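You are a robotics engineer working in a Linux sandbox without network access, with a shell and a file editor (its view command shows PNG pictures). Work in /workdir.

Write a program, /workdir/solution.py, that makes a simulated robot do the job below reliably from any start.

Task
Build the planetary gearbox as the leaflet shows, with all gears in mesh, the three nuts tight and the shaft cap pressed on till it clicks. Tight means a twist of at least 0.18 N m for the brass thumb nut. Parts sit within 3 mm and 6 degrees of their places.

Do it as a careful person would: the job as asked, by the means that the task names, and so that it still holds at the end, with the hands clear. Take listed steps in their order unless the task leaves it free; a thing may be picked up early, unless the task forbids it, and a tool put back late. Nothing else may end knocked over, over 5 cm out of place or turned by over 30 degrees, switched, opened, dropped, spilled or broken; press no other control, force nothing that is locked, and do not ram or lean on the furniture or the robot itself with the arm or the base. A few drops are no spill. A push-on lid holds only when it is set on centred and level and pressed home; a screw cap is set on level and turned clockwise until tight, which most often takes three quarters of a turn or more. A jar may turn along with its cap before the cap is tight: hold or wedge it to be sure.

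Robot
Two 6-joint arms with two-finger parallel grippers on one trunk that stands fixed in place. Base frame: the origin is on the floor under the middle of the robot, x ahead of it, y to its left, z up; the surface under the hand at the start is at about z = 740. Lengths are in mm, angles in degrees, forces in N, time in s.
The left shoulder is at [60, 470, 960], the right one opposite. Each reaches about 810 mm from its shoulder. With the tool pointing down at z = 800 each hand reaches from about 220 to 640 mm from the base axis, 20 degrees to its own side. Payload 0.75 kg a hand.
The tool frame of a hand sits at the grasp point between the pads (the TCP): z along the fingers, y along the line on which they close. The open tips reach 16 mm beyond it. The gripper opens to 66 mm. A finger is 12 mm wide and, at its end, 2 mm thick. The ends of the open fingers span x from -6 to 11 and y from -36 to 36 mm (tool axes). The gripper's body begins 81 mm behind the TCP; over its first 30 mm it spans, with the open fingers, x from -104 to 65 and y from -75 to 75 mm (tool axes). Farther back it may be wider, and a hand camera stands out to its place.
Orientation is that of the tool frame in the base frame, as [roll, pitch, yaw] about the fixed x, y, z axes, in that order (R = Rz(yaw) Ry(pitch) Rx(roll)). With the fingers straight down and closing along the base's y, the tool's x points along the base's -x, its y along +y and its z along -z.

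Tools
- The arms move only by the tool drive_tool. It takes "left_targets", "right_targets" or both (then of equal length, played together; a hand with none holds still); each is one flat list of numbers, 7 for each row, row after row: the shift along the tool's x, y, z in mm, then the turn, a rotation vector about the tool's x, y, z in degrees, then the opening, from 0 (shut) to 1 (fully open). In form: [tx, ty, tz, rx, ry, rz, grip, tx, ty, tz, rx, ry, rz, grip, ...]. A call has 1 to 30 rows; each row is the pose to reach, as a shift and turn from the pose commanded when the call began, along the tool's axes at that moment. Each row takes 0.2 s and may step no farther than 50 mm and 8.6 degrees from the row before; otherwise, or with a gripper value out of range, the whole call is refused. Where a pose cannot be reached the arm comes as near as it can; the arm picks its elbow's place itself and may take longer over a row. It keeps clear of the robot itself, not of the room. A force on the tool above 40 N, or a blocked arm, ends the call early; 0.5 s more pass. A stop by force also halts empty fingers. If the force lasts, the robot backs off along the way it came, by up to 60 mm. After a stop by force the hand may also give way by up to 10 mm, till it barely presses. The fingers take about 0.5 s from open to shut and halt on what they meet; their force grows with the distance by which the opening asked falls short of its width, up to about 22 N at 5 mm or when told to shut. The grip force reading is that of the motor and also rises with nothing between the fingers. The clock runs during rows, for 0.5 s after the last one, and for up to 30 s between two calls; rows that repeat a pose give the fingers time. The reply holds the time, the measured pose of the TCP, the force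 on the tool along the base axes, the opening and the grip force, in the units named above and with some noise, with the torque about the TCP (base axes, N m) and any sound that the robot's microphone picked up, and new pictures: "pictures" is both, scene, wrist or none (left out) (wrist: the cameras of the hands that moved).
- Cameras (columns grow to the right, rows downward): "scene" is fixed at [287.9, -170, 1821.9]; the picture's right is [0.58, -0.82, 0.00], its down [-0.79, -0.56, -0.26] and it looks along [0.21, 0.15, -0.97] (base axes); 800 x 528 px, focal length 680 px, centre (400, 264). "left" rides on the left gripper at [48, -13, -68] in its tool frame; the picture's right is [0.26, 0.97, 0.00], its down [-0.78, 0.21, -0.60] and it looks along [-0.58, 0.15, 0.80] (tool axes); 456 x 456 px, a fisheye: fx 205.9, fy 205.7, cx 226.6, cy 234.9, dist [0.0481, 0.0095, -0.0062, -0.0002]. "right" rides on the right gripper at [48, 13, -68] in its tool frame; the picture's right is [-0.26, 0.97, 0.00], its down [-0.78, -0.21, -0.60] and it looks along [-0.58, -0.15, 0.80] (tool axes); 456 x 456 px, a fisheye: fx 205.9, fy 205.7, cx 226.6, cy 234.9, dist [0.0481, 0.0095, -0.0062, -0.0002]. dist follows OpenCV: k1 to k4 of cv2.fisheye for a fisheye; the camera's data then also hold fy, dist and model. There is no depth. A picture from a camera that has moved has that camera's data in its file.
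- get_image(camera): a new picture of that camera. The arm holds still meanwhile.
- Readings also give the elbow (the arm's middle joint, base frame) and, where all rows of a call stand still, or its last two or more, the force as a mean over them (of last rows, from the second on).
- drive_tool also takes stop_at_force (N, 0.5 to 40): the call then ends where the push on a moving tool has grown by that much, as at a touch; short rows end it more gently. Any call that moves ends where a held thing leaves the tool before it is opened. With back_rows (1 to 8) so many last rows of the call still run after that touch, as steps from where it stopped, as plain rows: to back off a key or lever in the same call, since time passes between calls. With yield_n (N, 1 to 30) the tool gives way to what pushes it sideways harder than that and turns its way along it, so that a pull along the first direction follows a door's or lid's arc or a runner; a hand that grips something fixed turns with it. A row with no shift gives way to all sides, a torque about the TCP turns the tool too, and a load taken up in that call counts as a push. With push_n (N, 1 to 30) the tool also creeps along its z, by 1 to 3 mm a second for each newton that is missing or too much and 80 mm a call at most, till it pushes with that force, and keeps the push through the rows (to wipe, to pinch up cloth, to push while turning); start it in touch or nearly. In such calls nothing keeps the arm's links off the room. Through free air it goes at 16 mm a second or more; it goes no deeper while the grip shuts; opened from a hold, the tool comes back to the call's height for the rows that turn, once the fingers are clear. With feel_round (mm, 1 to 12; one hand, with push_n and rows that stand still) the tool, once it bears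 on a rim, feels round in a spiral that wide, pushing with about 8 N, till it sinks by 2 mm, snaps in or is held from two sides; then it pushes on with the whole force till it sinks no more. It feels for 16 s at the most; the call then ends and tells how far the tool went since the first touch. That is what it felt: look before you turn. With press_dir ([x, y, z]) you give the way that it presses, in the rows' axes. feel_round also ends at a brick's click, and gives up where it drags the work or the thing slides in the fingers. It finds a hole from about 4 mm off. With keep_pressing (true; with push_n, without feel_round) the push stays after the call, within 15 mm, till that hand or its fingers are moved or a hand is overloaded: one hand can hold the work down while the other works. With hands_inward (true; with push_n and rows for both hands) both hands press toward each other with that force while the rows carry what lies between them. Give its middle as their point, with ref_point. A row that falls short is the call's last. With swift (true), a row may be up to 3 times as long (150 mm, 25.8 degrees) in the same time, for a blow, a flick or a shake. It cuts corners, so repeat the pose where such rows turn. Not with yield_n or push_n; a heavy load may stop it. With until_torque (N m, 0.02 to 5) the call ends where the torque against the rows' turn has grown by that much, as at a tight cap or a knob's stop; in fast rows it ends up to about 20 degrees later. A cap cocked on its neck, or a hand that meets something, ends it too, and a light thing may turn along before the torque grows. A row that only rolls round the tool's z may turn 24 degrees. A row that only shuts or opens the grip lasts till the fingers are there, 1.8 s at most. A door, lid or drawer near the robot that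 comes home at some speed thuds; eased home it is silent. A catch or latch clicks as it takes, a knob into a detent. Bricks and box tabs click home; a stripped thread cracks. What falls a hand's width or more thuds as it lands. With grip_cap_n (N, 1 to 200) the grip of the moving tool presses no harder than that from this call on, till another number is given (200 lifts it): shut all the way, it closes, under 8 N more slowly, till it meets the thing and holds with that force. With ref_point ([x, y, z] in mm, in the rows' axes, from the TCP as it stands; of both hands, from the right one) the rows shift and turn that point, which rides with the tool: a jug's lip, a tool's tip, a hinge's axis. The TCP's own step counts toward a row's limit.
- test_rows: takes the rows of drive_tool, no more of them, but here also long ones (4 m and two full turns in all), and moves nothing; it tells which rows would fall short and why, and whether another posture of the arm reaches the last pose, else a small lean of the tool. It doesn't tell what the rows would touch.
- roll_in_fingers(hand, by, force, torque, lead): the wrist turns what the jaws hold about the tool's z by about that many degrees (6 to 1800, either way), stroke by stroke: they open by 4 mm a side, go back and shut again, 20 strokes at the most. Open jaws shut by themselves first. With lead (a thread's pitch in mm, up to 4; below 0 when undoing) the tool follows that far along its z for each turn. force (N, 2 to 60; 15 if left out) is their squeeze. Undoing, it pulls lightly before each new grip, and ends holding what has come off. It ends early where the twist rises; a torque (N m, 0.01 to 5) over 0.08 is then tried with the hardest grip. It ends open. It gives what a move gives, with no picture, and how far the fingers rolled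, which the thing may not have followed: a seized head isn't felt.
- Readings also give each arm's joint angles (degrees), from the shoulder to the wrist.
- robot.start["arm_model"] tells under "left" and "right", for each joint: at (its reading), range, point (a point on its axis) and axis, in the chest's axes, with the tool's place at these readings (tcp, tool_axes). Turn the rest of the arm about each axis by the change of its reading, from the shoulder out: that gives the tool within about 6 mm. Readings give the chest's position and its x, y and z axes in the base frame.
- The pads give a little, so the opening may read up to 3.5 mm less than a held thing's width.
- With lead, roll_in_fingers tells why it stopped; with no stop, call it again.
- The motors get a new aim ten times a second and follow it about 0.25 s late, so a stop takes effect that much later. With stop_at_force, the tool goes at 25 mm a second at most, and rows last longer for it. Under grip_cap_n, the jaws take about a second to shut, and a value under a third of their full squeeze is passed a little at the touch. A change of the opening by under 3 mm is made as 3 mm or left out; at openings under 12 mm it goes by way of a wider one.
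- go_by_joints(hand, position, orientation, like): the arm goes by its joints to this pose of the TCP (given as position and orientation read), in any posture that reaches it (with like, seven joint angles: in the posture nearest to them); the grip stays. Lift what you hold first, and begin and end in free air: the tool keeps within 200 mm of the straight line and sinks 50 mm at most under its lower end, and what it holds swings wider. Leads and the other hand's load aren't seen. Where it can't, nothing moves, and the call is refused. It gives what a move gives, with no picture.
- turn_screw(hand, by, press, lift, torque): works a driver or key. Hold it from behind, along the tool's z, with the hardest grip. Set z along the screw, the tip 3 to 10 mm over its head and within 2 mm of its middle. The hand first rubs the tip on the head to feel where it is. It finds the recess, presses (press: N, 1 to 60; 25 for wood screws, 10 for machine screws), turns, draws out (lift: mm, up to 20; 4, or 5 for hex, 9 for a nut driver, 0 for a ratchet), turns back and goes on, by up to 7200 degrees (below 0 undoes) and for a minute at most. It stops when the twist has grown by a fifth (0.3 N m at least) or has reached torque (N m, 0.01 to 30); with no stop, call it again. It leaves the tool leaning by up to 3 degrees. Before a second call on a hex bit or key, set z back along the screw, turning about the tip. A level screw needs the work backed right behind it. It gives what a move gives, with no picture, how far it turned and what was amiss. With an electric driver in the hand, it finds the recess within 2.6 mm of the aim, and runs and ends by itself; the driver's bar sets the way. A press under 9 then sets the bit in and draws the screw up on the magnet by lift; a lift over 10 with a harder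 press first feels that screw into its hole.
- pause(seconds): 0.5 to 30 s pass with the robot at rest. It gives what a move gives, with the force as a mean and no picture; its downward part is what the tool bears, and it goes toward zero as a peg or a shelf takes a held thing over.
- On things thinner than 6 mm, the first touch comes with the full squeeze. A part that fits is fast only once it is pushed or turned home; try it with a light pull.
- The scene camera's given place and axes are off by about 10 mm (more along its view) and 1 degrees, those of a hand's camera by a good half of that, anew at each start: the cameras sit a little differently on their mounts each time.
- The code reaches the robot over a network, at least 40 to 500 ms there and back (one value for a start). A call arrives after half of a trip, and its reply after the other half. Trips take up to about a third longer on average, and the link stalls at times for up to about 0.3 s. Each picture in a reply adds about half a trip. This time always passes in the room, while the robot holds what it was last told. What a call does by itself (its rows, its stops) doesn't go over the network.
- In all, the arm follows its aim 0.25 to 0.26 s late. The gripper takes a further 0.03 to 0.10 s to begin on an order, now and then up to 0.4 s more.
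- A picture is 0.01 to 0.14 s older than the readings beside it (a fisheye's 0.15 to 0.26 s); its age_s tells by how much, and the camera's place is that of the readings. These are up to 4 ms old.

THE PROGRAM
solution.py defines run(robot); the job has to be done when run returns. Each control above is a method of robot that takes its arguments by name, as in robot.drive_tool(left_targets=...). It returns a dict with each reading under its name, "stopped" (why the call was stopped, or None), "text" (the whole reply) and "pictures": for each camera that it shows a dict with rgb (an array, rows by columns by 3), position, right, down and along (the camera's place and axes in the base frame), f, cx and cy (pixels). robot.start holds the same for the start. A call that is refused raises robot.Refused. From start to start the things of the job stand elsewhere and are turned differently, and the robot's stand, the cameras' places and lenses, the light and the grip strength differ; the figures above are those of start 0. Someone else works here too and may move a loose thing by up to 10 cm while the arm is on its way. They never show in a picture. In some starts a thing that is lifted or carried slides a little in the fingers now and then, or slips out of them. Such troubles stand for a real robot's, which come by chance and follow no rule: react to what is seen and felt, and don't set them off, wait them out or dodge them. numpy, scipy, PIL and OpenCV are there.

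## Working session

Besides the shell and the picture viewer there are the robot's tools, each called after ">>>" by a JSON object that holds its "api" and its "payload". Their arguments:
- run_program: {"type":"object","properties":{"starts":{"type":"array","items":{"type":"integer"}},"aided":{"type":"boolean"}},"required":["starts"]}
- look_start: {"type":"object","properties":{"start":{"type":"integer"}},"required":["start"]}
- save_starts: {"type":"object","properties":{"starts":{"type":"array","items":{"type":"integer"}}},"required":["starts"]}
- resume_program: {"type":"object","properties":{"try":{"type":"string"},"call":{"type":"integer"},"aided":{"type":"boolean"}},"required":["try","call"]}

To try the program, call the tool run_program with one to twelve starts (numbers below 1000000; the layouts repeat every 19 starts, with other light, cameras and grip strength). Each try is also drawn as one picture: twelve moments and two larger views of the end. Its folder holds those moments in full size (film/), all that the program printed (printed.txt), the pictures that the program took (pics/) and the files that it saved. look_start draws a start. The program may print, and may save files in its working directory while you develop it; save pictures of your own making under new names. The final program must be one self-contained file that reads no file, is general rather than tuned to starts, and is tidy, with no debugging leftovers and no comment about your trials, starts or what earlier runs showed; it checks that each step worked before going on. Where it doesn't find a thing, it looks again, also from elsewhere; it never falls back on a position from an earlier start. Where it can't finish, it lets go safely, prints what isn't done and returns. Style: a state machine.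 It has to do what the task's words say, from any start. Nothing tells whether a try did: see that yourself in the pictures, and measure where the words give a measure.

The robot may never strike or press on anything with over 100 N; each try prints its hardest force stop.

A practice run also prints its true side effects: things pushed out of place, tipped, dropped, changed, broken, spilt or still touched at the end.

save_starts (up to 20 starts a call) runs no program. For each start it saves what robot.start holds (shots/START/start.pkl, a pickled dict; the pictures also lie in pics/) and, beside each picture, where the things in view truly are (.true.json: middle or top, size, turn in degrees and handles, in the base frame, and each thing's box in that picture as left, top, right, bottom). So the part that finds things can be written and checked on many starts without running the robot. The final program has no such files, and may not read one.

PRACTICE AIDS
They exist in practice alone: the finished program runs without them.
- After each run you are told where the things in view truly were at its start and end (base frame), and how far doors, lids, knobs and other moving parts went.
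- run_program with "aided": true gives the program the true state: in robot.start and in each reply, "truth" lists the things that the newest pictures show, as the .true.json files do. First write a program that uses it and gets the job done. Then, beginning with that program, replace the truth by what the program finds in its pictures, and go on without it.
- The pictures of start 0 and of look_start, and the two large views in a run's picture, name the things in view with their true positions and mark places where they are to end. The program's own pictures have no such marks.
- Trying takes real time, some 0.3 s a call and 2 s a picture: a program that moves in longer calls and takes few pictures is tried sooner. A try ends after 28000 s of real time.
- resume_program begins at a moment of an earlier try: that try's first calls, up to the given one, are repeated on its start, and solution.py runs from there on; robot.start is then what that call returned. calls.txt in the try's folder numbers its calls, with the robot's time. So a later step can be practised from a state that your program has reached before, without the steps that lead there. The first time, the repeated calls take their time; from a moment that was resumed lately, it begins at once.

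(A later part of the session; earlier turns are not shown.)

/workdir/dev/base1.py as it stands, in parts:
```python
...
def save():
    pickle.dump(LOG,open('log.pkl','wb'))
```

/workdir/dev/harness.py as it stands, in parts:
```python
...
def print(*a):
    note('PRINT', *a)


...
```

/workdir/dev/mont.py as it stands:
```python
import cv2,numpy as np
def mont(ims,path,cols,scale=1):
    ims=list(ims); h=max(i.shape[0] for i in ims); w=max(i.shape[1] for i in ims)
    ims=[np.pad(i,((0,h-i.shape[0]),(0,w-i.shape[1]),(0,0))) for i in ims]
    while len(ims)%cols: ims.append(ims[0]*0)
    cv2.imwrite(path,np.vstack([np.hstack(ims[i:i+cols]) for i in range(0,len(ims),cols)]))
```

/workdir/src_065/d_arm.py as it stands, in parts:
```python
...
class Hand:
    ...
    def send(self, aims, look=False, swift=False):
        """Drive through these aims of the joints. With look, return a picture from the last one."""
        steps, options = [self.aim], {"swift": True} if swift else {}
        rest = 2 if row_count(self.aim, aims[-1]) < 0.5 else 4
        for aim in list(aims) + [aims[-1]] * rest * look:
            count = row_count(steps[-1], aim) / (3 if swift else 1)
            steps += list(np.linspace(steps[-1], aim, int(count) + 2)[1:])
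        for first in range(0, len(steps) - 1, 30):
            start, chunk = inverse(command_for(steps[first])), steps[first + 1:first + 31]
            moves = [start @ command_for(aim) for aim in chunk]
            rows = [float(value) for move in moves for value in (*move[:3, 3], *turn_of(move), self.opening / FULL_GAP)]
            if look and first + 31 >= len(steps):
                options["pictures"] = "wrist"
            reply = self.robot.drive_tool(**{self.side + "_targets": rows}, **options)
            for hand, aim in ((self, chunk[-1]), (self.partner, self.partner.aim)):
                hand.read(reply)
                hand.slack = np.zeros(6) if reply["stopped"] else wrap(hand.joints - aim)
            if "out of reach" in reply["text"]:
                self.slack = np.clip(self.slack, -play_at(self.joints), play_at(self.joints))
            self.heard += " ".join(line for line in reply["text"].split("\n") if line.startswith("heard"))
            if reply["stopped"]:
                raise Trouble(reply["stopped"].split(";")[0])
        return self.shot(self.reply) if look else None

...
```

```bash
cd /workdir; python3 dev/tw.py 061 | cut -c1-190; cat dev/x62.py; ls -d runs/062*; grep -n "^def nut_tool" -A14 src/e_plan.py; grep -n "def plan_strokes" -A32 src/e_plan.py; grep -n "def sweep" -A22 src/d_arm.py
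```

```text
1000 l ['True', 'True'] nq 51 fr 0.06 gap 24.4 last quick [ 2 -3 37] slow 32 23 16 19 23 20 18 28
1000 l ['True', 'True'] nq 52 fr 0.07 gap 24.4 last quick [ 5 13 10] slow 12 31 24 11 31 22 25 31
1000 r ['True', 'True'] nq 52 fr 0.07 gap 24.4 last quick [ 5 12 27] slow 19 26 22 21 18 16 20 24
1001 l ['True', 'True'] nq 52 fr 0.08 gap 25.0 last quick [ 4  3 13] slow 12 13 16 20 14 16 16 16 22
1001 l ['True', 'False'] nq 65 fr 0.07 gap 24.6 last quick [10  7  4] slow 2 10 12 11 10 16 11 10 7 4 4 7 5 -1 0 12 5 -1 -2 -5
1001 r ['True', 'False'] nq 52 fr 0.07 gap 24.6 last quick [ 1 12 17] slow 11 17 14 14 13 18 13 14 3 8 10 13 11 12 12 12 10 14 14 17
1002 l ['True', 'True'] nq 57 fr 0.08 gap 24.7 last quick [ 1 -1  7] slow 1 11 5 8 12 11 12 19 9 21
1002 l ['True', 'True'] nq 52 fr 0.07 gap 24.6 last quick [ 4  6 14] slow 9 30 14 13 10 16 23 14
1002 r ['True', 'True'] nq 97 fr 0.07 gap 24.5 last quick [ 9 10  4] slow 9 11 8 18 16 14 16 24
1003 l ['True', 'True'] nq 52 fr 0.10 gap 24.7 last quick [ 5  6 18] slow 14 16 20 18 28 22 24 22
1003 l ['True', 'True'] nq 57 fr 0.06 gap 24.4 last quick [0 6 2] slow 20 17 0 0 6 5 7 0 6 3 11 17 12 11 21
1003 r ['True', 'True'] nq 52 fr 0.07 gap 24.7 last quick [ 1 16 18] slow 22 20 21 22 19 20 20 15
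1004 l ['True', 'True'] nq 53 fr 0.06 gap 24.5 last quick [ 7 11  6] slow 6 15 14 11 19 18 24 16
1004 l ['True', 'True'] nq 53 fr 0.07 gap 24.5 last quick [19  6  2] slow 2 6 10 13 2 16 27 19
1004 r ['True', 'False'] nq 110 fr 0.08 gap 24.5 last quick [ 5  6 13] slow 27 15 12 9 0 12 10 14 4 8 6 7 14
1004 r ['True', 'True'] nq 110 fr 0.08 gap 24.5 last quick [ 5  6 13] slow 27 15 12 9 0 12 10 14 4 8 6 7 14 20
1005 l ['True', 'True'] nq 52 fr 0.08 gap 24.6 last quick [-2 15 13] slow 24 1 9 12 8 6 2 6 13 7 13 1 11 1 21
1005 r ['True', 'True'] nq 53 fr 0.06 gap 24.6 last quick [ 5  6 15] slow 25 24 30 28 24 25 30 27
1005 r ['True', 'True'] nq 52 fr 0.04 gap 24.6 last quick [-3  2 29] slow 20 28 12 15 16 16 18 19
1006 l ['True', 'True'] nq 52 fr 0.07 gap 24.5 last quick [-2 14 28] slow 24 24 14 18 20 12 20 8
1006 r ['True', 'True'] nq 53 fr 0.08 gap 24.5 last quick [ 3 14 24] slow 13 7 10 24 18 23 21 24
1006 r ['True', 'True'] nq 53 fr 0.05 gap 24.5 last quick [ 2 19 14] slow 21 15 10 23 20 24 25 32
1007 l ['True', 'True'] nq 52 fr 0.10 gap 24.5 last quick [-1 12 16] slow 4 15 5 4 8 7 16 7 16 18 4 18
1007 l ['True', 'True'] nq 51 fr 0.06 gap 24.5 last quick [ 1 11 19] slow 21 24 14 24 6 13 11 6
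1007 r ['True', 'True'] nq 52 fr 0.05 gap 24.5 last quick [ 0  2 22] slow 16 18 17 12 16 14 22 21
1008 l ['True', 'True'] nq 65 fr 0.09 gap 24.6 last quick [ 2 18 11] slow 28 18 24 16 23 29 23 24
1008 r ['True', 'True'] nq 52 fr 0.09 gap 24.6 last quick [ 0  2 21] slow 22 13 10 16 19 19 22 30
1008 r ['True', 'True'] nq 68 fr 0.06 gap 24.6 last quick [10 14  9] slow 17 23 31 19 25 32 20 26
1009 l ['True', 'True'] nq 52 fr 0.07 gap 24.7 last quick [ 0 15 28] slow 17 21 24 24 15 17 18 10
1009 l ['True', 'False'] nq 59 fr 0.05 gap 24.7 last quick [9 7 7] slow 6 0 4 7 7 4 5 3 6 7 3 -2 2 5 11 12 8 12 20 8
1009 r ['True', 'True'] nq 53 fr 0.07 gap 24.7 last quick [ 1 18 10] slow 21 19 15 21 17 12 13 14
1010 l ['True', 'True'] nq 52 fr 0.08 gap 24.4 last quick [-1  7 36] slow 29 35 27 36 27 27 27 28
1010 r ['True', 'True'] nq 53 fr 0.05 gap 24.4 last quick [ 6 13 15] slow 16 18 20 26 16 24 32 29
1010 r ['True', 'True'] nq 52 fr 0.09 gap 24.4 last quick [ 1  2 34] slow 31 20 22 27 20 8 11 15
1011 l ['True', 'True'] nq 76 fr 0.07 gap 24.5 last quick [10  6 13] slow 11 10 11 11 8 14 14 23 22
1011 l ['True', 'True'] nq 52 fr 0.06 gap 24.5 last quick [ 7 12 16] slow 11 13 12 4 21 15 14 32
1011 r ['True', 'True'] nq 65 fr 0.09 gap 24.5 last quick [-1 14 11] slow 17 18 19 25 21 22 20 14
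MAX_SETBACKS = 4
STOP_AT = 15
def main(robot):
    job = Job(robot)
    job.step = 12
    real_check, real_advance = Job.check, Job.advance
    def check(self):
        try:
            return real_check(self)
        except IndexError:
            self.step = 13
            real_advance(self)
            return self.choose
    check.__name__ = 'check'
    Job.check = check
    def nut_yaw():
        n = [t for t in truths('nut') if t['centre'][2] > 800]; c = truths('cover')
        return (n[0]['yaw'] - c[0]['yaw'], c[0]['yaw']) if n and c else None
    def test(self, strokes, torque, rows=29):
        hand = self.hand
        try:
            hand.sweep(strokes.tools(rows), 0.0, until_torque=torque); res = 'no stop'
        except Trouble:
            res = hand.reply['stopped'][:130]
        tw = hand.twist
        if res != 'no stop':
            hand.grip(STROKE_GAP - 3)
            hand.partner.press(CORNER, 12.0)
        shot = strokes.swing_back(STROKE_GAP - 3, 0.3, True)
        self.see_nut(shot, strokes)
        note('  TEST', torque, rows, 'twist', tw, 'yaw', nut_yaw(), res)
    def run_down(self, strokes):
        rise, twists = strokes.seen[2] - NUT_SEATED, self.twists
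        note('  TEST start', nut_yaw())
        for count in range(70):
            if count in (8, 12, 16):
                test(self, strokes, {8: 0.18, 12: 0.1, 16: 0.05}[count])
            if twists.stalled and rise < 2.5:
                break
            twist, shot = strokes.turn(False, look=count % 4 == 1 or count > 42)
            twists.add(twist, False)
            if shot:
                rise = self.see_nut(shot, strokes)
                if count > 42: note('  TEST quick', twist, nut_yaw())
        for torque, rows in ((0.18, 29), (0.22, 29), (0.26, 29), (0.18, 15), (0.30, 29), (0.18, 29), (0.14, 29), (0.22, 15), (0.35, 29), (0.2, 29), (0.24, 29)):
            test(self, strokes, torque, rows)
        raise Enough()
    Job.run_down = run_down
    return job.run(job.calibrate)
runs/062_start1001
runs/062_start1003
runs/062_start1007
runs/062_start1009
runs/062_start1010
runs/062_start74
134:def nut_tool(top, azimuth, lean):
135-    return pose(top) @ Hold(-6.5 * UP, azimuth, lean, 0.0).tool
136-
137-
138-def plan_strokes(hand, top, drums):
139-    """(cost, lean, first azimuth, last azimuth) of the best clockwise swing of this hand about a nut."""
140-    best = np.inf, None, None, None
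141-    azimuths = hand.bearing_to(top) + np.arange(110.0, -111.0, -2.0)
142-    for lean in LEANS:
143-        tools = np.array([nut_tool(top, azimuth, lean) for azimuth in azimuths])
144-        costs = posture(hand, tools)
145-        for index in np.flatnonzero(np.isfinite(costs)):
146-            costs[index] += crowding(tools[index], STROKE_GAP + 4, drums)
147-        costs[np.flatnonzero(abs(np.diff(hand.joints_for(tools)[:, 5])) > 90)] = np.inf
148-        for count in (24, 20, 16, 12):
138:def plan_strokes(hand, top, drums):
139-    """(cost, lean, first azimuth, last azimuth) of the best clockwise swing of this hand about a nut."""
140-    best = np.inf, None, None, None
141-    azimuths = hand.bearing_to(top) + np.arange(110.0, -111.0, -2.0)
142-    for lean in LEANS:
143-        tools = np.array([nut_tool(top, azimuth, lean) for azimuth in azimuths])
144-        costs = posture(hand, tools)
145-        for index in np.flatnonzero(np.isfinite(costs)):
146-            costs[index] += crowding(tools[index], STROKE_GAP + 4, drums)
147-        costs[np.flatnonzero(abs(np.diff(hand.joints_for(tools)[:, 5])) > 90)] = np.inf
148-        for count in (24, 20, 16, 12):
149-            worst = np.lib.stride_tricks.sliding_window_view(costs, count).max(1) + 200 / count
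150-            if worst.min() < best[0]:
151-                best = worst.min(), lean, azimuths[worst.argmin()], azimuths[worst.argmin() + count - 1]
152-    return best
153-
154-
155-def gripper_hull(tool, gap):
156-    fingers, body = gripper_points(round(gap))
157-    return apply(tool, np.vstack([fingers[::5], body, body - 35 * UP, body * (0.5, 0.5, 1) - 80 * UP]))
158-
159-
160-def plan_touch(hand, spots, drums, others=NO_LOAD):
161-    """(cost, tool) for pressing with shut fingers on the handiest of these spots, away from the other gripper's points."""
162-    tools = np.array([pose(spot - axes @ CORNER, axes) for spot in spots for swing in (-55, -35, -18, 18, 35, 55) for lean in LEANS[:-1]
163-                      for axes in [tool_axes(hand.bearing_to(spot) + swing, lean)]])
164-    costs, best = hand.strain(tools) + ((1 + tools[:, 2, 2]) / 0.2) ** 2, (np.inf, None)
165-    for index in np.argsort(costs):
166-        if costs[index] + 0.3 >= best[0]:
167-            break
168-        apart = cdist(gripper_hull(tools[index], 3), others).min(initial=200.0)
169-        cost = costs[index] + crowding(tools[index], 3, drums) + (60 / (apart - 22) if apart > 24 else np.inf)
170-        if cost < best[0]:
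297:    def sweep(self, tools, opening, look=False):
298-        """Set the fingers, then swing through these poses, of which the first is about the present one."""
299-        joints = self.joints_for(np.array(tools))
300-        self.opening = opening
301-        steps = np.diff(joints, axis=0)
302-        aims = joints[1:] + 1.1 * play_at(joints.mean(0)) * np.tanh(50 * steps / abs(steps).max(1, keepdims=True))
303-        return self.send([self.aim, *aims], look, swift=True)
304-
305-    def steered(self, point, shift, roll=0.0):
306-        """An aim that shifts a point of the tool: down by the arm, sideways by the wrist, which has little play."""
307-        axes = self.tool[:3, :3]
308-        sway = np.radians(np.cross(axes.T, axes @ (point + (0, 0, WRIST_TO_TCP))))
309-        tilt = np.linalg.solve(sway[:2, :2].T, shift[:2] - roll * sway[2, :2])
310-        spin = np.r_[tilt, roll]
311-        aim = forward(self.aim) @ pose(-WRIST_TO_TCP * UP) @ pose(axes=turn(spin)) @ pose(WRIST_TO_TCP * UP)
312-        return backward(raised(aim, shift[2] - spin @ sway[:, 2]))
313-
314-    def glide(self, point, shift, roll=0.0):
315-        """One small step of a point of the tool."""
316-        self.send([self.steered(point, shift, roll)])
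317-
318-    def jiggle(self, point, shift, radius, roll, phase):
319-        """Such a step, with a small circle round its end and a roll to and fro."""
```

```bash
cd /workdir; grep -n "def travel" -A48 src/d_arm.py; grep -n "def hover" -B22 -A42 src/z_run.py
```

```text
280:    def travel(self, goal, drums, load=NO_LOAD, look=False):
281-        """Rise till the gripper and its load clear all drums, cross over and come down to the goal."""
282-        tools = self.tool, goal
283-        rises = [self.rise_to_clear(tool, drums, load) for tool in tools]
284-        for _ in range(40):
285-            ends = np.clip(self.joints_for(np.array([self.lifted(*end) for end in zip(tools, rises)])), JOINT_LOW, JOINT_HIGH)
286-            if all(self.is_clear(self.tool_at(joints), drums, load, 3) for joints in np.linspace(*ends, 2 * int(row_count(*ends)) + 3)):
287-                break
288-            rises[int(tools[1][2, 3] + rises[1] < tools[0][2, 3] + rises[0])] += 12
289-        up, down = ([self.lifted(tool, rise * share) for share in (0, 1 / 3, 2 / 3, 1)] if rise else [tool]
290-                    for tool, rise in zip(tools, rises))
291-        return self.move(*up[1:], *down[::-1], pace=40, look=look)
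292-
293-    def peek(self, tool, drums, load=NO_LOAD):
294-        """A picture from this pose, or from as far above it as is safe."""
295-        return self.travel(self.lifted(tool, self.rise_to_clear(tool, drums, load)), drums, load, look=True)
296-
297-    def sweep(self, tools, opening, look=False):
298-        """Set the fingers, then swing through these poses, of which the first is about the present one."""
299-        joints = self.joints_for(np.array(tools))
300-        self.opening = opening
301-        steps = np.diff(joints, axis=0)
302-        aims = joints[1:] + 1.1 * play_at(joints.mean(0)) * np.tanh(50 * steps / abs(steps).max(1, keepdims=True))
303-        return self.send([self.aim, *aims], look, swift=True)
304-
305-    def steered(self, point, shift, roll=0.0):
306-        """An aim that shifts a point of the tool: down by the arm, sideways by the wrist, which has little play."""
307-        axes = self.tool[:3, :3]
308-        sway = np.radians(np.cross(axes.T, axes @ (point + (0, 0, WRIST_TO_TCP))))
309-        tilt = np.linalg.solve(sway[:2, :2].T, shift[:2] - roll * sway[2, :2])
310-        spin = np.r_[tilt, roll]
311-        aim = forward(self.aim) @ pose(-WRIST_TO_TCP * UP) @ pose(axes=turn(spin)) @ pose(WRIST_TO_TCP * UP)
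312-        return backward(raised(aim, shift[2] - spin @ sway[:, 2]))
313-
314-    def glide(self, point, shift, roll=0.0):
315-        """One small step of a point of the tool."""
316-        self.send([self.steered(point, shift, roll)])
317-
318-    def jiggle(self, point, shift, radius, roll, phase):
319-        """Such a step, with a small circle round its end and a roll to and fro."""
320-        self.send([self.steered(point, shift + radius * toward(phase + angle), roll * np.sin(np.radians(angle)))
321-                   for angle in np.arange(60.0, 361.0, 60.0)] + [self.steered(point, shift)])
322-
323-    def settle(self, point, spot, beyond=0.0):
324-        """Let a point of the tool down to the spot, and up to so far beyond it till it bears; return how far above the spot it is."""
325-        owed = -self.idle
326-        for _ in range(30):
327-            miss = spot - apply(self.tool, point)
328-            near = beyond and miss[2] > -2.5
251-        return self.lay_down if carry.relay else self.hover
252-
253-    def lay_down(self):
254-        """Stand the part on a bare patch, to take it again with another hold or the other hand."""
255-        hand, carry, part = self.hand, self.carry, self.part
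256-        self.see_held(hand.travel(raised(carry.goal @ inverse(carry.held), 30), self.work.drums(part), self.load, look=True))
257-        tool = carry.goal @ inverse(carry.held)
258-        hand.move(raised(tool, 12), pace=12)
259-        foot = apply(carry.held, -part.kind.depth / 2 * UP)
260-        hand.settle(foot, apply(tool, foot), BOARD - TABLE + 5)
261-        self.let_go()
262-        return self.locate if self.count("laid down") < 3 else self.setback("it had to be laid down once more", self.locate)
263-
264-    def put_aside(self):
265-        """Find a place for a part that sits badly in the fingers."""
266-        hand, carry, drums = self.hand, self.carry, self.work.drums(self.part)
267-        ways = [way_to_leave(hand, inverse(carry.held), carry.hold.width, frames, drums, hand.side_of_wrist)
268-                for frames in self.work.rests(self.part, self.hands)]
269-        carry.goal = min([way for way in ways if way[1] is not None], key=lambda way: way[0], default=(0, carry.source))[1]
270-        carry.relay = True
271-        return self.lay_down
272-
273:    def hover(self):
274-        """Bring the part over its seat, and measure both."""
275-        hand, carry, part, seat, work = self.hand, self.carry, self.part, self.seat, self.work
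276-        goal = way_to_leave(hand, inverse(carry.held), carry.hold.width, work.goals(seat), work.drums(part), hand.side_of_wrist, self.first_turn)[1]
277-        if goal is None:
278-            return self.setback("it cannot be seated as it is held", self.put_aside)
279-        carry.goal = goal
280-        tool = self.over_seat(seat.rim + 22)
281-        shot = hand.peek(shifted(tool, -min(28, part.kind.radius + 12) * ahead_of(tool)), work.drums(part), self.load)
282-        self.see_held(shot)
283-        least = 0.38 if self.tries["base found"] else 0.53
284-        if not work.anchor(shot, least=least):
285-            return self.setback("the base is not where it was", self.find_base)
286-        work.follow([shot])
287-        if not np.isfinite(hand.strain(self.over_seat(seat.rim))):
288-            return self.setback("it has shifted in the fingers", self.hover)
289-        high = max(seat.rim + 18, (hand.tool @ carry.held)[2, 3] - work.seat_frames(seat)[1][2, 3])
290-        hand.move(*(self.over_seat(rise) for rise in (high, (high + seat.rim + 18) / 2, seat.rim + 18)), pace=12)
291-        shot = hand.move(self.over_seat(seat.rim + 7), pace=10, look=True)
292-        self.see_held(shot)
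293-        work.anchor(shot, least=least, reaches=(6, 4, 2.5, 1.5, 1.5))
294-        return self.insert
295-
296-    def over_seat(self, rise):
297-        """The tool's pose that holds the part so high over its seat, turned about as planned."""
298-        mouth = self.work.seat_frames(self.seat)[0]
299-        angle = yaw_of(self.carry.goal) - yaw_of(mouth)
300-        return raised(spun(mouth, angle - wrap(angle, self.seat.period or 0.5)), rise) @ inverse(self.carry.held)
301-
302-    def find_base(self):
303-        """Look at the base from high up, in case it has been shifted or turned."""
304-        hand, work = self.hand, self.work
305-        self.use(hand)
306-        place = work.base[:3, 3] + 60 * toward(hand.bearing_to(ORIGIN) + 180 + 25 * np.sin(2.0 * self.setbacks))
307-        shot = hand.peek(hand.view_pose(place, 170), work.drums(self.part), self.load)
308-        if self.holding():
309-            self.see_held(shot)
310-        if not work.find_again(shot):
311-            return self.setback("the base is not in sight", self.find_base)
312-        if self.holding():
313-            self.count("base found")
314-            return self.hover
315-        return self.choose if self.part is None else self.tighten if self.part.seat and self.part.kind is NUT else self.check
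```

```bash
cd /workdir; for s in 1001 1009 1003 74; do echo "== $s"; grep "TEST" runs/062_start$s/notes.txt | tail -17 | cut -c1-110; done; python3 - <<'E'
import re
for s in (1024,1025,1026,1027,1028,1029,1031,1032,1033,1034,1035):
    t=[float(l.split()[1]) for l in open(f'runs/065_start{s}/calls.txt')]
    import numpy as np
    d=np.diff(t)
    # slow strokes: ~6.5-8 s followed by short call, repeated
    idx=[i for i in range(len(d)-3) if 6.2<d[i]<8.5 and d[i+1]<4.5 and 6.2<d[i+2]<8.5]
    groups=[]
    for i in idx:
        if groups and i-groups[-1][-1]<=4: groups[-1].append(i)
        else: groups.append([i])
    print(s,[(g[0],len(g)+1) for g in groups if len(g)>2])
E
```

```text
== 1001
 245   TEST quick 0.03 (163.0, -90.0)
 247   TEST quick 0.08 (122.0, -90.0)
 249   TEST quick 0.07 (81.0, -90.0)
 251   TEST quick 0.06 (39.0, -90.0)
 253   TEST quick 0.18 (6.0, -90.0)
 255   TEST quick 0.2 (5.0, -90.0)
 257   TEST 0.18 29 twist 0.25 yaw (3.0, -90.0) no stop
 259   TEST 0.22 29 twist 0.2 yaw (1.0, -90.0) no stop
 261   TEST 0.26 29 twist 0.29 yaw (-1.0, -90.0) no stop
 265   TEST 0.18 15 twist -0.02 yaw (-2.0, -90.0) stopped in row 15 (left hand): the torque grew by the amount
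 267   TEST 0.3 29 twist 0.18 yaw (-2.0, -91.0) no stop
 269   TEST 0.18 29 twist 0.19 yaw (-4.0, -91.0) no stop
 273   TEST 0.14 29 twist -0.09 yaw (-4.0, -91.0) stopped in row 3 (left hand): the torque grew by the amount 
 275   TEST 0.22 15 twist 0.17 yaw (-4.0, -92.0) no stop
 277   TEST 0.35 29 twist 0.19 yaw (-5.0, -92.0) no stop
 279   TEST 0.2 29 twist 0.15 yaw (-6.0, -92.0) no stop
 283   TEST 0.24 29 twist -0.01 yaw (-7.0, -92.0) stopped in row 29 (left hand): the held thing left the tool;
== 1009
 231   TEST quick 0.02 (176.0, -90.0)
 233   TEST quick 0.01 (132.0, -90.0)
 235   TEST quick 0.06 (89.0, -90.0)
 237   TEST quick 0.04 (46.0, -90.0)
 239   TEST quick 0.2 (19.0, -90.0)
 241   TEST quick 0.18 (10.0, -91.0)
 245   TEST 0.18 29 twist -0.15 yaw (8.0, -91.0) stopped in row 25 (left hand): the torque grew by the amount 
 249   TEST 0.22 29 twist -0.14 yaw (7.0, -91.0) stopped in row 11 (left hand): the torque grew by the amount 
 251   TEST 0.26 29 twist 0.13 yaw (5.0, -91.0) no stop
 255   TEST 0.18 15 twist -0.15 yaw (5.0, -92.0) stopped in row 15 (left hand): the torque grew by the amount 
 257   TEST 0.3 29 twist 0.31 yaw (3.0, -92.0) no stop
 261   TEST 0.18 29 twist -0.11 yaw (2.0, -92.0) stopped in row 15 (left hand): the torque grew by the amount 
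 265   TEST 0.14 29 twist -0.15 yaw (2.0, -93.0) stopped in row 28 (left hand): the torque grew by the amount 
 267   TEST 0.22 15 twist 0.24 yaw (1.0, -93.0) no stop
 269   TEST 0.35 29 twist 0.22 yaw (0.0, -93.0) no stop
 271   TEST 0.2 29 twist 0.14 yaw (0.0, -93.0) no stop
 273   TEST 0.24 29 twist 0.12 yaw (-1.0, -93.0) no stop
== 1003
 231   TEST quick 0.06 (158.0, -92.0)
 233   TEST quick 0.03 (115.0, -92.0)
 235   TEST quick 0.02 (73.0, -92.0)
 237   TEST quick 0.11 (31.0, -92.0)
 239   TEST quick 0.22 (5.0, -92.0)
 241   TEST quick 0.16 (4.0, -92.0)
 243   TEST 0.18 29 twist 0.22 yaw (3.0, -93.0) no stop
 245   TEST 0.22 29 twist 0.31 yaw (1.0, -93.0) no stop
 247   TEST 0.26 29 twist 0.23 yaw (-1.0, -93.0) no stop
 249   TEST 0.18 15 twist 0.22 yaw (-1.0, -93.0) no stop
 251   TEST 0.3 29 twist 0.25 yaw (-2.0, -93.0) no stop
 255   TEST 0.18 29 twist -0.23 yaw (-3.0, -93.0) stopped in row 16 (left hand): the torque grew by the amount
 259   TEST 0.14 29 twist -0.12 yaw (-3.0, -93.0) stopped in row 3 (left hand): the torque grew by the amount 
 261   TEST 0.22 15 twist 0.23 yaw (-4.0, -94.0) no stop
 263   TEST 0.35 29 twist 0.15 yaw (-5.0, -94.0) no stop
 265   TEST 0.2 29 twist 0.2 yaw (-7.0, -94.0) no stop
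 267   TEST 0.24 29 twist 0.13 yaw (-7.0, -95.0) no stop
== 74
 226   TEST quick 0.12 (179.0, -91.0)
 228   TEST quick 0.05 (141.0, -91.0)
 230   TEST quick 0.06 (100.0, -91.0)
 232   TEST quick 0.11 (58.0, -91.0)
 234   TEST quick 0.19 (34.0, -91.0)
 236   TEST quick 0.1 (30.0, -91.0)
 238   TEST 0.18 29 twist 0.11 yaw (28.0, -91.0) no stop
 240   TEST 0.22 29 twist 0.16 yaw (27.0, -91.0) no stop
 242   TEST 0.26 29 twist 0.11 yaw (25.0, -91.0) no stop
 244   TEST 0.18 15 twist 0.08 yaw (24.0, -91.0) no stop
 246   TEST 0.3 29 twist 0.11 yaw (23.0, -91.0) no stop
 248   TEST 0.18 29 twist 0.19 yaw (22.0, -91.0) no stop
 252   TEST 0.14 29 twist 0.0 yaw (21.0, -91.0) stopped in row 25 (right hand): the held thing left the tool; 
 254   TEST 0.22 15 twist 0.17 yaw (20.0, -91.0) no stop
 256   TEST 0.35 29 twist 0.22 yaw (19.0, -91.0) no stop
 258   TEST 0.2 29 twist 0.27 yaw (18.0, -91.0) no stop
 260   TEST 0.24 29 twist 0.22 yaw (17.0, -91.0) no stop
1024 [(978, 12), (1212, 12), (1397, 12)]
1025 [(765, 12), (997, 19), (1227, 10), (1269, 10)]
1026 [(809, 12), (994, 12), (1174, 12)]
1027 [(765, 12), (956, 7), (1285, 14), (1321, 6)]
1028 [(743, 12), (934, 10), (980, 6), (1158, 15)]
1029 [(753, 15), (1084, 7), (1261, 12)]
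1031 [(704, 5), (741, 8), (928, 10), (1214, 12)]
1032 [(900, 12), (1086, 12), (1291, 12)]
1033 [(852, 12), (1034, 7), (1324, 12)]
1034 [(690, 12), (892, 12), (1085, 12)]
1035 [(795, 12), (980, 12), (1174, 12)]
```

```bash
cd /workdir; ls runs/065_start1031/film | tail -4; python3 - <<'E'
from PIL import Image, ImageDraw
import glob
S=[s for s in range(1024,1036)]
W=Image.new('RGB',(4*380,3*300))
for i,s in enumerate(S):
    fs=sorted(glob.glob(f'runs/065_start{s}/film/*'))
    im=Image.open(fs[-1]).convert('RGB')
    if i==0: print(fs,im.size)
    w,h=im.size
    im=im.crop((int(w*.33),int(h*.27),int(w*.66),int(h*.665))).resize((380,300),Image.LANCZOS)
    ImageDraw.Draw(im).text((4,4),str(s),fill=(255,0,0))
    W.paste(im,(380*(i%4),300*(i//4)))
W.save('v/ends065.png')
E
```

```text
08_2023s.png
09_2490s.png
10_2912s.png
11_3328s.png
['runs/065_start1024/film/00_0s.png', 'runs/065_start1024/film/01_75s.png', 'runs/065_start1024/film/02_164s.png', 'runs/065_start1024/film/03_323s.png', 'runs/065_start1024/film/04_613s.png', 'runs/065_start1024/film/05_838s.png', 'runs/065_start1024/film/06_1143s.png', 'runs/065_start1024/film/07_1558s.png', 'runs/065_start1024/film/08_2128s.png', 'runs/065_start1024/film/09_2490s.png', 'runs/065_start1024/film/10_2913s.png', 'runs/065_start1024/film/11_3260s.png'] (640, 400)
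```

View /workdir/runs/065_start1031/film.png

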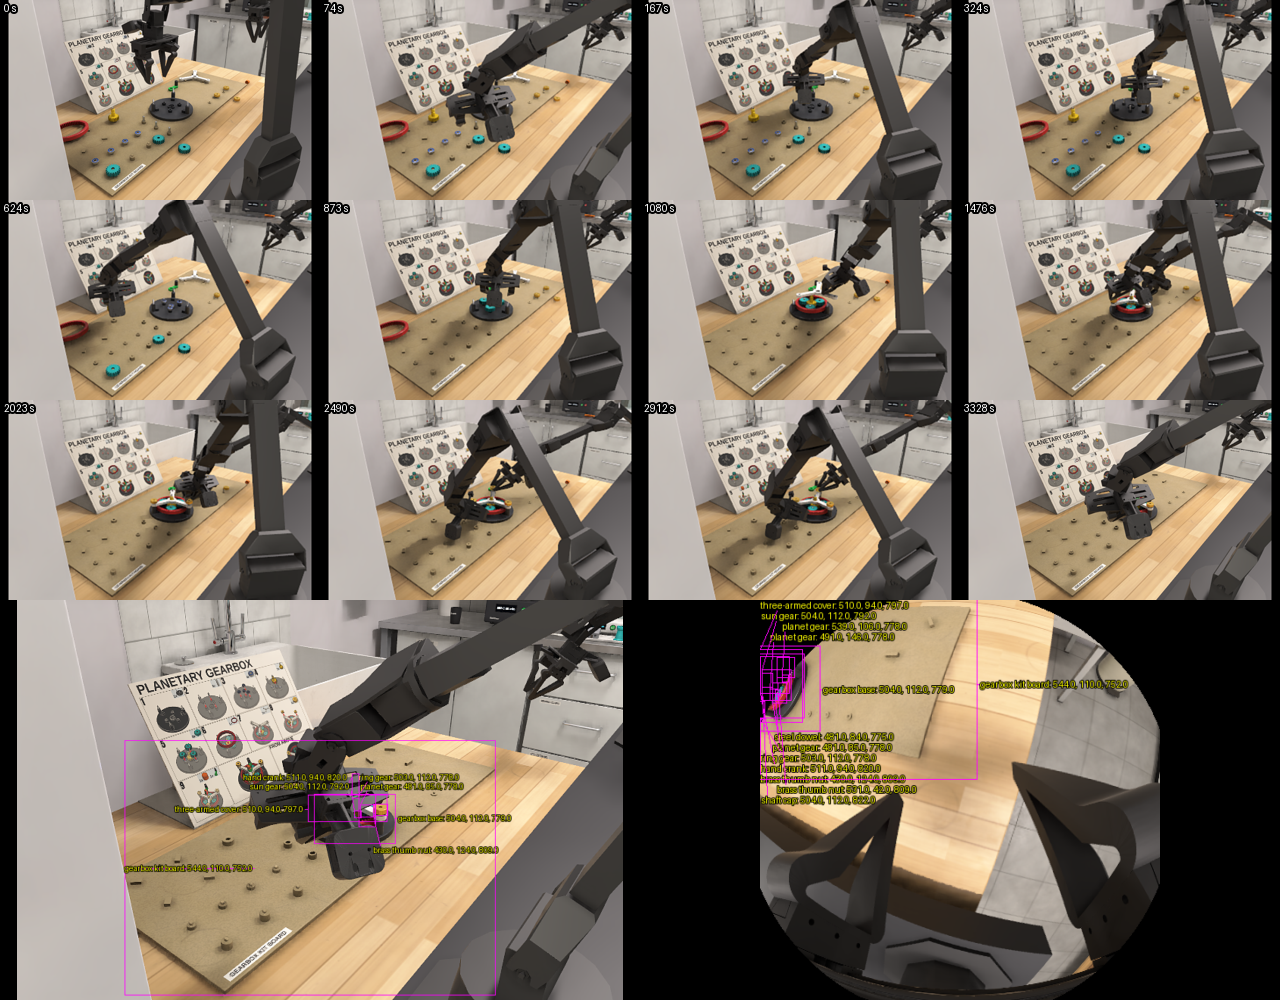

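View /workdir/v/ends065.png

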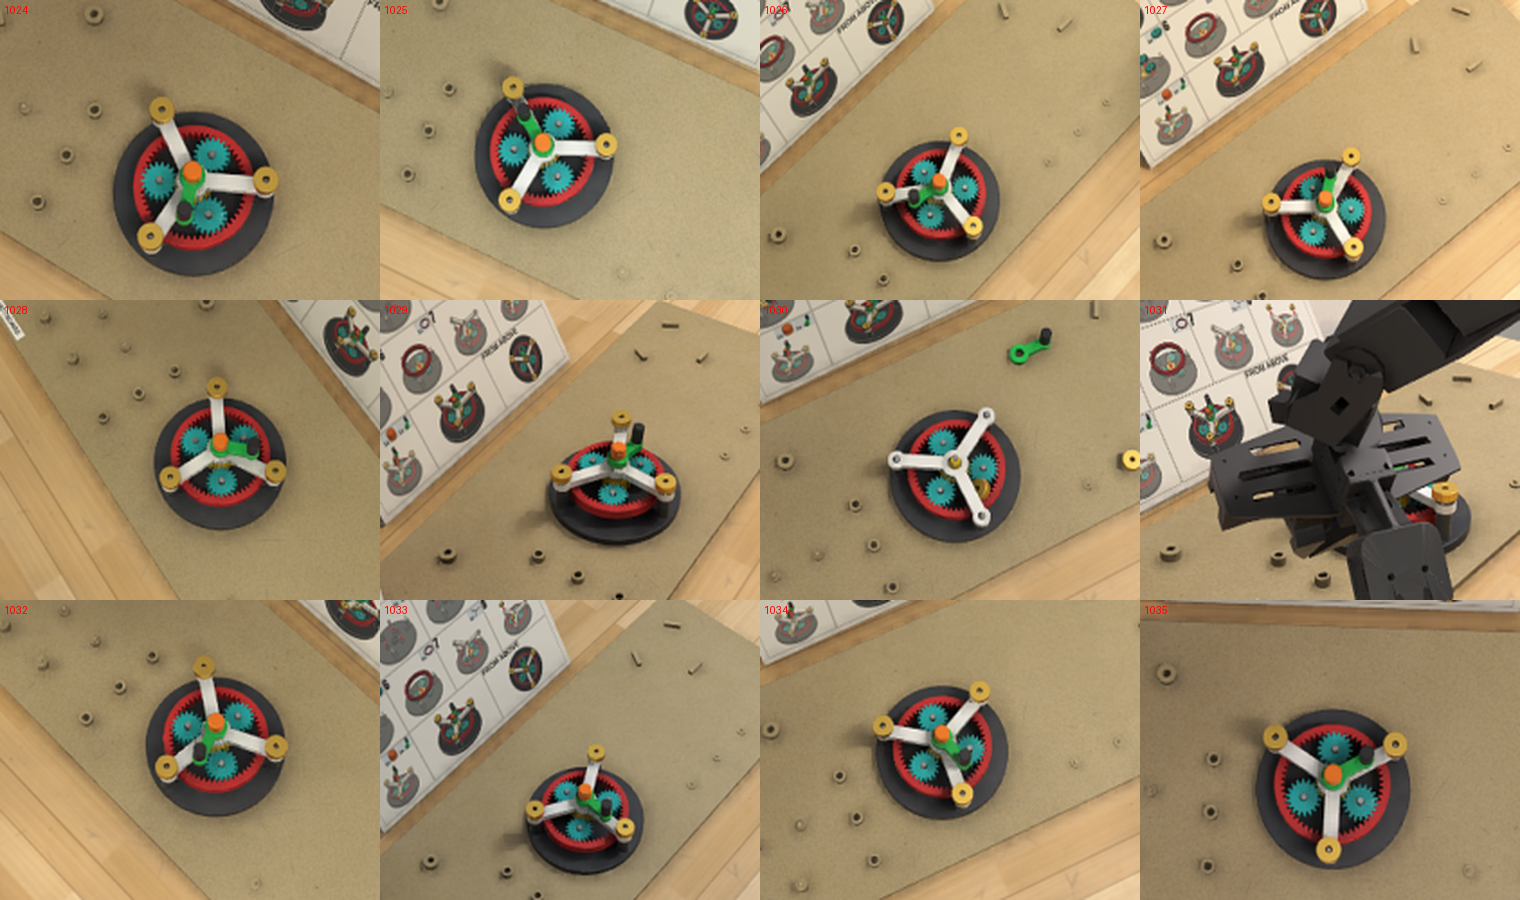

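```bash
cd /workdir; sed -n 470,520p src/z_run.py; sed -n 1,135p src/z_run.py; ls runs/065_start1030/pics | tail -3
```

```text
        """After a stop: lift both hands clear, and go on from what they hold."""
        holding, below = self.holding(), self.hand and self.hand.tool[:2, 3]
        for hand in self.hands:
            if hand.tool[2, 3] < 120 or not self.calibrated:
                if hand is self.hand and not holding:
                    hand.grip(max(hand.opening, hand.gap + LEAVING_ROOM))
                hand.move(raised(hand.tool, 8), hand.lifted(hand.tool, 35), pace=12)
        if not self.calibrated:
            return self.calibrate
        if holding:
            self.see_held(self.hand.grip(0, look=True))
            return self.put_aside if self.carry.relay else self.hover
        if self.part is None:
            return self.survey
        if self.part.seat:
            return self.find_base
        dropped, self.carry = self.carry and self.carry.source is not None, None
        if dropped:
            self.part.frame = pose(np.r_[below, BOARD + self.part.kind.depth])
        return self.check if self.tries["at seat"] else self.search if dropped else self.locate

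    def give_up(self):
        """Lay down what is held, and take the hands away."""
        if self.holding():
            self.put_aside()()
        return self.finish

    def finish(self):
        for hand in self.hands:
            self.park(hand)
        return self.report

    def report(self):
        for seat in SEATS[self.step:]:
            print(f"Not done: the {seat.kind.name} at {np.round(seat.place[:2]).tolist()} on the base")
        for doubt in self.doubts:
            print("Unsure:", doubt)
        if self.step == len(SEATS):
            print("The gearbox is built.")


def run(robot):
    job = Job(robot)
    job.run(job.calibrate)


# --------------------------------------------------------------------------------------
# The state machine. Each state does one step, checks it and returns the next state.
# --------------------------------------------------------------------------------------
SETBACKS_PER_SEAT = 14
SLIDES = (0, 0, 0), (-4, 0, 0), (4, 0, 0), (0, 0, -5), (0, 0, -10)


class Job:
    def __init__(self, robot):
        self.robot, self.work = robot, Work()
        self.hands = [Hand(robot, "left"), Hand(robot, "right")]
        self.hands[0].partner, self.hands[1].partner = self.hands[::-1]
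        self.step, self.setbacks, self.tries = 0, 0, collections.Counter()
        self.part = self.carry = self.hand = None
        self.calibrated, self.twists, self.doubts = False, Twists(), []

    @property
    def seat(self):
        return SEATS[self.step]

    @property
    def first_turn(self):
        return FIRST_TURN * (self.seat.kind is NUT)

    @property
    def load(self):
        return apply(self.carry.held, self.part.kind.outline) if self.holding() else NO_LOAD

    def run(self, state):
        while state:
            note('==', state.__name__, self.step, self.hand and self.hand.side, 't', self.hands[0].reply['t'])  # dev
            dev_hook(self, state)  # dev
            try:
                state = state()
            except (Trouble, self.robot.Refused) as trouble:
                state = self.setback(trouble, self.recover)

    def setback(self, reason, state):
        """Count something that went wrong; go on with this state unless it has been too much."""
        print(f"{self.seat.kind.name}: {reason}")
        note('!!', reason)  # dev
        self.setbacks += 1
        return state if self.setbacks <= SETBACKS_PER_SEAT else self.give_up if self.setbacks <= SETBACKS_PER_SEAT + 3 else self.report

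    # ----- helpers

    def count(self, what):
        """How often this has happened at the present seat, this time included."""
        self.tries[what] += 1
        return self.tries[what]

    def nearest_hand(self, place):
        return min(self.hands, key=lambda hand: length(place - hand.shoulder[:3, 3]))

    def use(self, hand):
        """Make this the working hand, with the other one out of its way."""
        self.hand = hand
        self.park(hand.partner)

    def park(self, hand):
        if length(hand.tool[:3, 3] - hand.park_pose()[:3, 3]) > 40:
            hand.travel(hand.park_pose(), self.work.drums())

    def plan(self, part, relay=True):
        work, goals = self.work, self.work.goals(self.seat)
        if part.kind is FALLEN:
            goals = np.vstack([goals @ inverse(top) for top in DOWEL_TOPS.values()])
        for drums in (np.vstack([work.drums(part), work.pegs, work.edges]), work.drums(part)):
            carry = plan_carry(self.hands, part, goals, drums, self.first_turn, work.rests(part, self.hands) if relay else ())
            if carry and carry.cost < NO_WAY_COST:
                break
        return carry

    def views(self, place, side):
        """Three close pictures of a place with open fingers, the last from straight above."""
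        hand = self.hand
        hand.opening = FULL_GAP
        tool = hand.view_pose(place, place[2] + 36, -20.0 * side * hand.sign)
        ahead = ahead_of(tool)
        return [hand.peek(hand.within_reach(shifted(tool, shift)), self.work.drums())
                for shift in (22 * UP - 55 * ahead, 10 * UP - 20 * ahead + 40 * side * np.cross(UP, ahead), ORIGIN)]

    def see_loose(self, shot):
        """Refit the part that the open fingers are above."""
        part = self.part
        fit = fit_shape([shot], part.kind.shape, part.frame, (0.01, 0.01, 2, 2, 2, 0.3), others=self.work.solids(part),
                        pivot=pose(axes=part.frame[:3, :3].T))
        shot.marks.append((part.kind.shape, fit.frame))  # dev
        note('  near', twist_between(part.frame, fit.frame)[2:], fit.share, fit.count, 'tool', apply(inverse(part.frame), apply(shot.tool, CORNER)) - apply(self.carry.hold.tool, CORNER))  # dev
        if fit.share < 0.35:
            raise Trouble("it is not between the fingers")
        part.frame = fit.frame

    def see_held(self, shot):
        """Refit where the part sits in the fingers; return whether it was seen there."""
        kind, carry, tool = self.part.kind, self.carry, shot.tool
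        frame, pivot = tool @ carry.held, pose(carry.hold.point, about_z(carry.hold.azimuth))
        tilt = min(4.0, (kind.radius / 14) ** 2)
        spread = min(tilt, 1.5), 1.3 * tilt, 4, 3, 0.3, 3
        fit = fit_shape([shot], kind.shape, frame, spread, expected=tool @ carry.taken, pivot=pivot)
        if fit.share < 0.7:
            starts = [start for angle in ((0, -9, 9) if kind.radius > 15 else (0,)) for slide in SLIDES
                      for start in tooth_phases(kind, frame @ pivot @ pose(slide, about_y(angle)) @ inverse(pivot))]
            slid = best_of(fit_shape([shot], kind.shape, start, spread, (6, 4, 2.5, 1.5, 1.5), pivot=pivot) for start in starts)
            if slid.count > 1.15 * fit.count + 5 and slid.share > 0.4:
                fit, carry.taken = slid, inverse(tool) @ slid.frame
        if fit.share > 0.4:
            carry.held = inverse(tool) @ fit.frame
        self.part.frame = tool @ carry.held
        shot.marks.append((kind.shape, fit.frame))  # dev
        note('  in hand', twist_between(np.eye(4), self.carry.hold.tool @ self.carry.held), fit.share, fit.count)  # dev
        return fit.share > 0.4

    def holding(self):
        return self.carry is not None and self.carry.hand.opening == 0 and -6 < self.carry.hand.gap - self.carry.hold.width < 3.5

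    def let_go(self):
        hand = self.hand
        self.part.frame = hand.tool @ self.carry.held
        hand.grip(self.carry.hold.width + LEAVING_ROOM)
        self.carry, self.part.failed_grips = None, []
        hand.move(raised(hand.tool, 10), hand.lifted(hand.tool, 25), pace=10)

    # ----- states

    def calibrate(self):
        for hand in self.hands:
            hand.face_ahead()
            hand.move(hand.park_pose(), pace=45)
        for hand in self.hands:
            calibrate(hand, self.setbacks)
            hand.move(raised(hand.tool, 60), hand.park_pose(), pace=45)
        left, right = (hand.from_robot((500, 0, 750)) for hand in self.hands)
998_right.png
999_right.json
999_right.png
```

```bash
cd /workdir; cat dev/mo.py; cat runs/065_start1027/pics/500_*.json | head -c 900; echo; ls runs/065_start1027/pics | wc -l; grep -n "Unsure" runs/063_*/printed.txt; sed -n 950,1010p runs/065_start1027/calls.txt | tr '\n' ';' | sed 's/drive_tool//g'; grep -n "strokes \| stroke \| nut \[" runs/061_start1009/notes.txt | sed -n '150,185p' | cut -c1-170
```

```text
import sys,glob,os,cv2,numpy as np,json
# mont.py run_dir lo hi cols scale [x0 y0 x1 y1]
d,lo,hi,cols,sc=sys.argv[1],int(sys.argv[2]),int(sys.argv[3]),int(sys.argv[4]),float(sys.argv[5])
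crop=list(map(int,sys.argv[6:10])) or [40,20,420,400]
ims=[]
for f in sorted(glob.glob(f'/workdir/runs/{d}/pics/*.png'),key=lambda f:int(os.path.basename(f).split('_')[0])):
    n=int(os.path.basename(f).split('_')[0])
    if lo<=n<=hi:
        im=cv2.imread(f)[crop[1]:crop[3],crop[0]:crop[2]]
        im=cv2.resize(im,None,fx=sc,fy=sc,interpolation=cv2.INTER_AREA if sc<1 else cv2.INTER_CUBIC)
        cv2.putText(im,os.path.basename(f)[:-4][:len(str(n))+2],(3,14),0,0.5,(0,255,255),1)
        ims.append(im)
while len(ims)%cols: ims.append(ims[0]*0)
cv2.imwrite('/workdir/v/a.png',np.vstack([np.hstack(ims[i:i+cols]) for i in range(0,len(ims),cols)]))
print(len(ims))
{"position": [567.8, -29.9, 897.9], "right": [0.5928, -0.7909, -0.1523], "down": [-0.7913, -0.6071, 0.0724], "along": [-0.1497, 0.0777, -0.9857], "f": 205.9, "cx": 226.6, "cy": 234.9, "fy": 205.7, "dist": [0.0481, 0.0095, -0.0062, -0.0002], "model": "fisheye", "age_s": 0.242}
722
runs/063_start1017/printed.txt:3:Unsure: nut 2 was not felt to reach 0.18 N m
runs/063_start1019/printed.txt:19:Unsure: nut 1 was not felt to reach 0.18 N m
runs/063_start1023/printed.txt:6:Unsure: nut 2 was not felt to reach 0.18 N m
runs/063_start1023/printed.txt:7:Unsure: nut 3 was not felt to reach 0.18 N m
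950 2184.1 s ;951 2186.3 s ;952 2188.4 s ;953 2190.8 s ;954 2193.1 s ;955 2196.0 s ;956 2198.5 s ;957 2200.8 s ;958 2208.0 s ;959 2211.1 s ;960 2218.3 s ;961 2220.7 s ;962 2227.6 s ;963 2230.7 s ;964 2238.0 s ;965 2240.1 s ;966 2247.1 s ;967 2250.2 s ;968 2257.4 s ;969 2259.7 s ;970 2266.8 s ;971 2269.9 s ;972 2272.4 s ;973 2274.7 s ;974 2276.9 s ;975 2279.0 s ;976 2286.0 s ;977 2288.3 s ;978 2295.2 s ;979 2298.3 s ;980 2305.5 s ;981 2308.0 s ;982 2310.1 s ;983 2312.4 s ;984 2314.6 s ;985 2316.9 s ;986 2323.9 s ;987 2327.0 s ;988 2334.2 s ;989 2336.6 s ;990 2343.4 s ;991 2346.4 s ;992 2348.8 s ;993 2351.2 s ;994 2353.3 s ;995 2356.6 s ;996 2359.1 s ;997 2361.5 s ;998 2363.7 s ;999 2365.8 s ;1000 2368.0 s ;1001 2370.4 s ;1002 2372.6 s ;1003 2375.6 s ;1004 2378.2 s ;1005 2380.3 s ;1006 2382.7 s ;1007 2384.8 s ;1008 2387.1 s ;1009 2389.5 s ;1010 2391.6 s ;659: 935   stroke [ 1.7 -0.5  2.7] [ 4.2 -1.5  3.3] 24.5 0.05 21.4 [ 0.9 -0.7 -1.7] [-0.3 -2.3  0.7]
660: 936   nut [-78.56   2.8   57.04] 0.96 90
661: 937   stroke [-0.1  0.2 -1.7] [ 0.5  1.7 -2. ] 24.7 0.09 21.6 [ 1.  -0.7 -1.2] [-0.3 -2.3  0.7]
662: 939   stroke [ 0.1 -1.2  2.8] [ 4.8 -2.2  3. ] 24.1 0.22 18.3 [ 1.  -0.4 -2. ] [-0.3 -2.3  0.7]
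663: 941   stroke [ 0.   0.2 -0. ] [-0.2  1.6 -0. ] 24.7 0.14 17.9 [ 0.9 -0.4 -2. ] [-0.3 -2.3  0.7]
664: 943   stroke [ 0.1 -0.6 -1. ] [ 0.1  1.6 -1.3] 24.7 0.12 21.2 [ 0.9 -0.3 -1.7] [-0.3 -2.3  0.7]
665: 944   nut [-78.43   2.85  56.65] 0.89 84
666: 945   stroke [ 0.   1.3 -1.5] [-1.   2.6 -1.3] 24.7 0.12 17.5 [ 0.9 -0.7 -1.2] [-0.3 -2.3  0.7]
667: 947   stroke [-0.2 -1.9  0.4] [ 1.1  1.3 -1.3] 24.7 0.09 18.3 [ 0.9 -0.1 -1.4] [-0.3 -2.3  0.7]
668: 948   nut [-78.53   3.47  56.95] 0.85 80
669: 949   stroke [-0.3  0.9 -1.6] [-0.1  2.3 -1.5] 24.8 0.1 16.9 [ 1.  -0.4 -0.9] [-0.3 -2.3  0.7]
670: 951   stroke [ 0.5 -0.4  1. ] [ 0.4  1.3 -0.2] 24.8 0.08 17.4 [ 0.9 -0.3 -1.2] [-0.3 -2.3  0.7]
671: 952   nut [-78.11   3.75  56.87] 0.94 88
672: 953   stroke [-0.5 -0.3  0.1] [0.8 1.1 0.1] 24.8 0.06 20.9 [ 1.  -0.2 -1.2] [-0.3 -2.3  0.7]
673: 955   stroke [-0.3 -0.5  0.5] [-0.2  1.  -0.3] 24.8 0.16 21.1 [ 1.1 -0.  -1.3] [-0.3 -2.3  0.7]
674: 957   stroke [-0.4  1.2 -0.2] [ 0.3  1.1 -1.7] 24.8 0.11 17.9 [ 1.3 -0.4 -1.3] [-0.3 -2.3  0.7]
675: 959   stroke [0.4 0.5 0.3] [ 0.1  1.3 -0.7] 24.8 0.12 17.8 [ 1.2 -0.5 -1.4] [-0.3 -2.3  0.7]
676: 960   nut [-78.23   3.77  56.76] 0.88 83
677: 961   stroke [-0.1  1.  -0.1] [-0.2  1.8 -0.4] 24.8 0.08 18.8 [ 1.2 -0.8 -1.3] [-0.3 -2.3  0.7]
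678: 963   stroke [-1.6 -0.1 -2. ] [ 0.6  1.1 -2.3] 24.8 0.03 21.1 [ 1.7 -0.8 -0.8] [-0.3 -2.3  0.7]
679: 964   nut [-78.28   4.02  57.11] 0.9 85
680: 965   stroke [ 0.3 -0.7  1.5] [1.3 0.6 1.3] 24.8 0.06 21.7 [ 1.6 -0.6 -1.2] [-0.3 -2.3  0.7]
681: 967   stroke [ 1.3 -0.5  1. ] [1.2 0.8 0.7] 24.8 0.17 21.5 [ 1.2 -0.4 -1.5] [-0.3 -2.3  0.7]
682: 968   nut [-78.14   4.33  56.62] 0.86 81
683: 969   stroke [-0.2 -0.7 -2.4] [ 0.5  1.2 -2.1] 25.0 0.15 18.9 [ 1.2 -0.2 -0.8] [-0.3 -2.3  0.7]
684: 971   stroke [0.1 0.7 1.8] [0.  1.4 0.4] 24.8 0.07 21.2 [ 1.2 -0.4 -1.3] [-0.3 -2.3  0.7]
685: 972   nut [-78.22   4.35  56.8 ] 0.91 86
686: 973   stroke [ 0.1 -0.1 -0.4] [ 0.8  1.  -0.9] 24.8 0.1 21.1 [ 1.2 -0.4 -1.2] [-0.3 -2.3  0.7]
687: 975   stroke [-1.2  1.8 -1.7] [-0.1  2.3 -1.7] 24.8 0.16 20.9 [ 1.5 -0.9 -0.7] [-0.3 -2.3  0.7]
688: 976   nut [-78.06   4.84  56.78] 0.93 87
689: 977   stroke [-0.  -1.2 -1.1] [-0.4  2.5 -1.6] 24.8 0.17 17.9 [ 1.5 -0.5 -0.4] [-0.3 -2.3  0.7]
690: 979   stroke [0.4 0.6 0.3] [ 0.4  1.3 -1.1] 24.8 0.13 20.2 [ 1.4 -0.7 -0.5] [-0.3 -2.3  0.7]
691: 980   nut [-77.86   5.02  57.02] 0.94 88
692: 981   stroke [ 0.9 -0.8  2.6] [0.1 1.9 1.4] 24.8 0.17 21.4 [ 1.2 -0.5 -1.2] [-0.3 -2.3  0.7]
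693: 983   stroke [-0.5  0.4 -1.4] [ 0.2  2.1 -2.6] 24.8 0.25 17.8 [ 1.3 -0.6 -0.8] [-0.3 -2.3  0.7]
694: 984   nut [-77.71   5.69  57.02] 0.94 88
```

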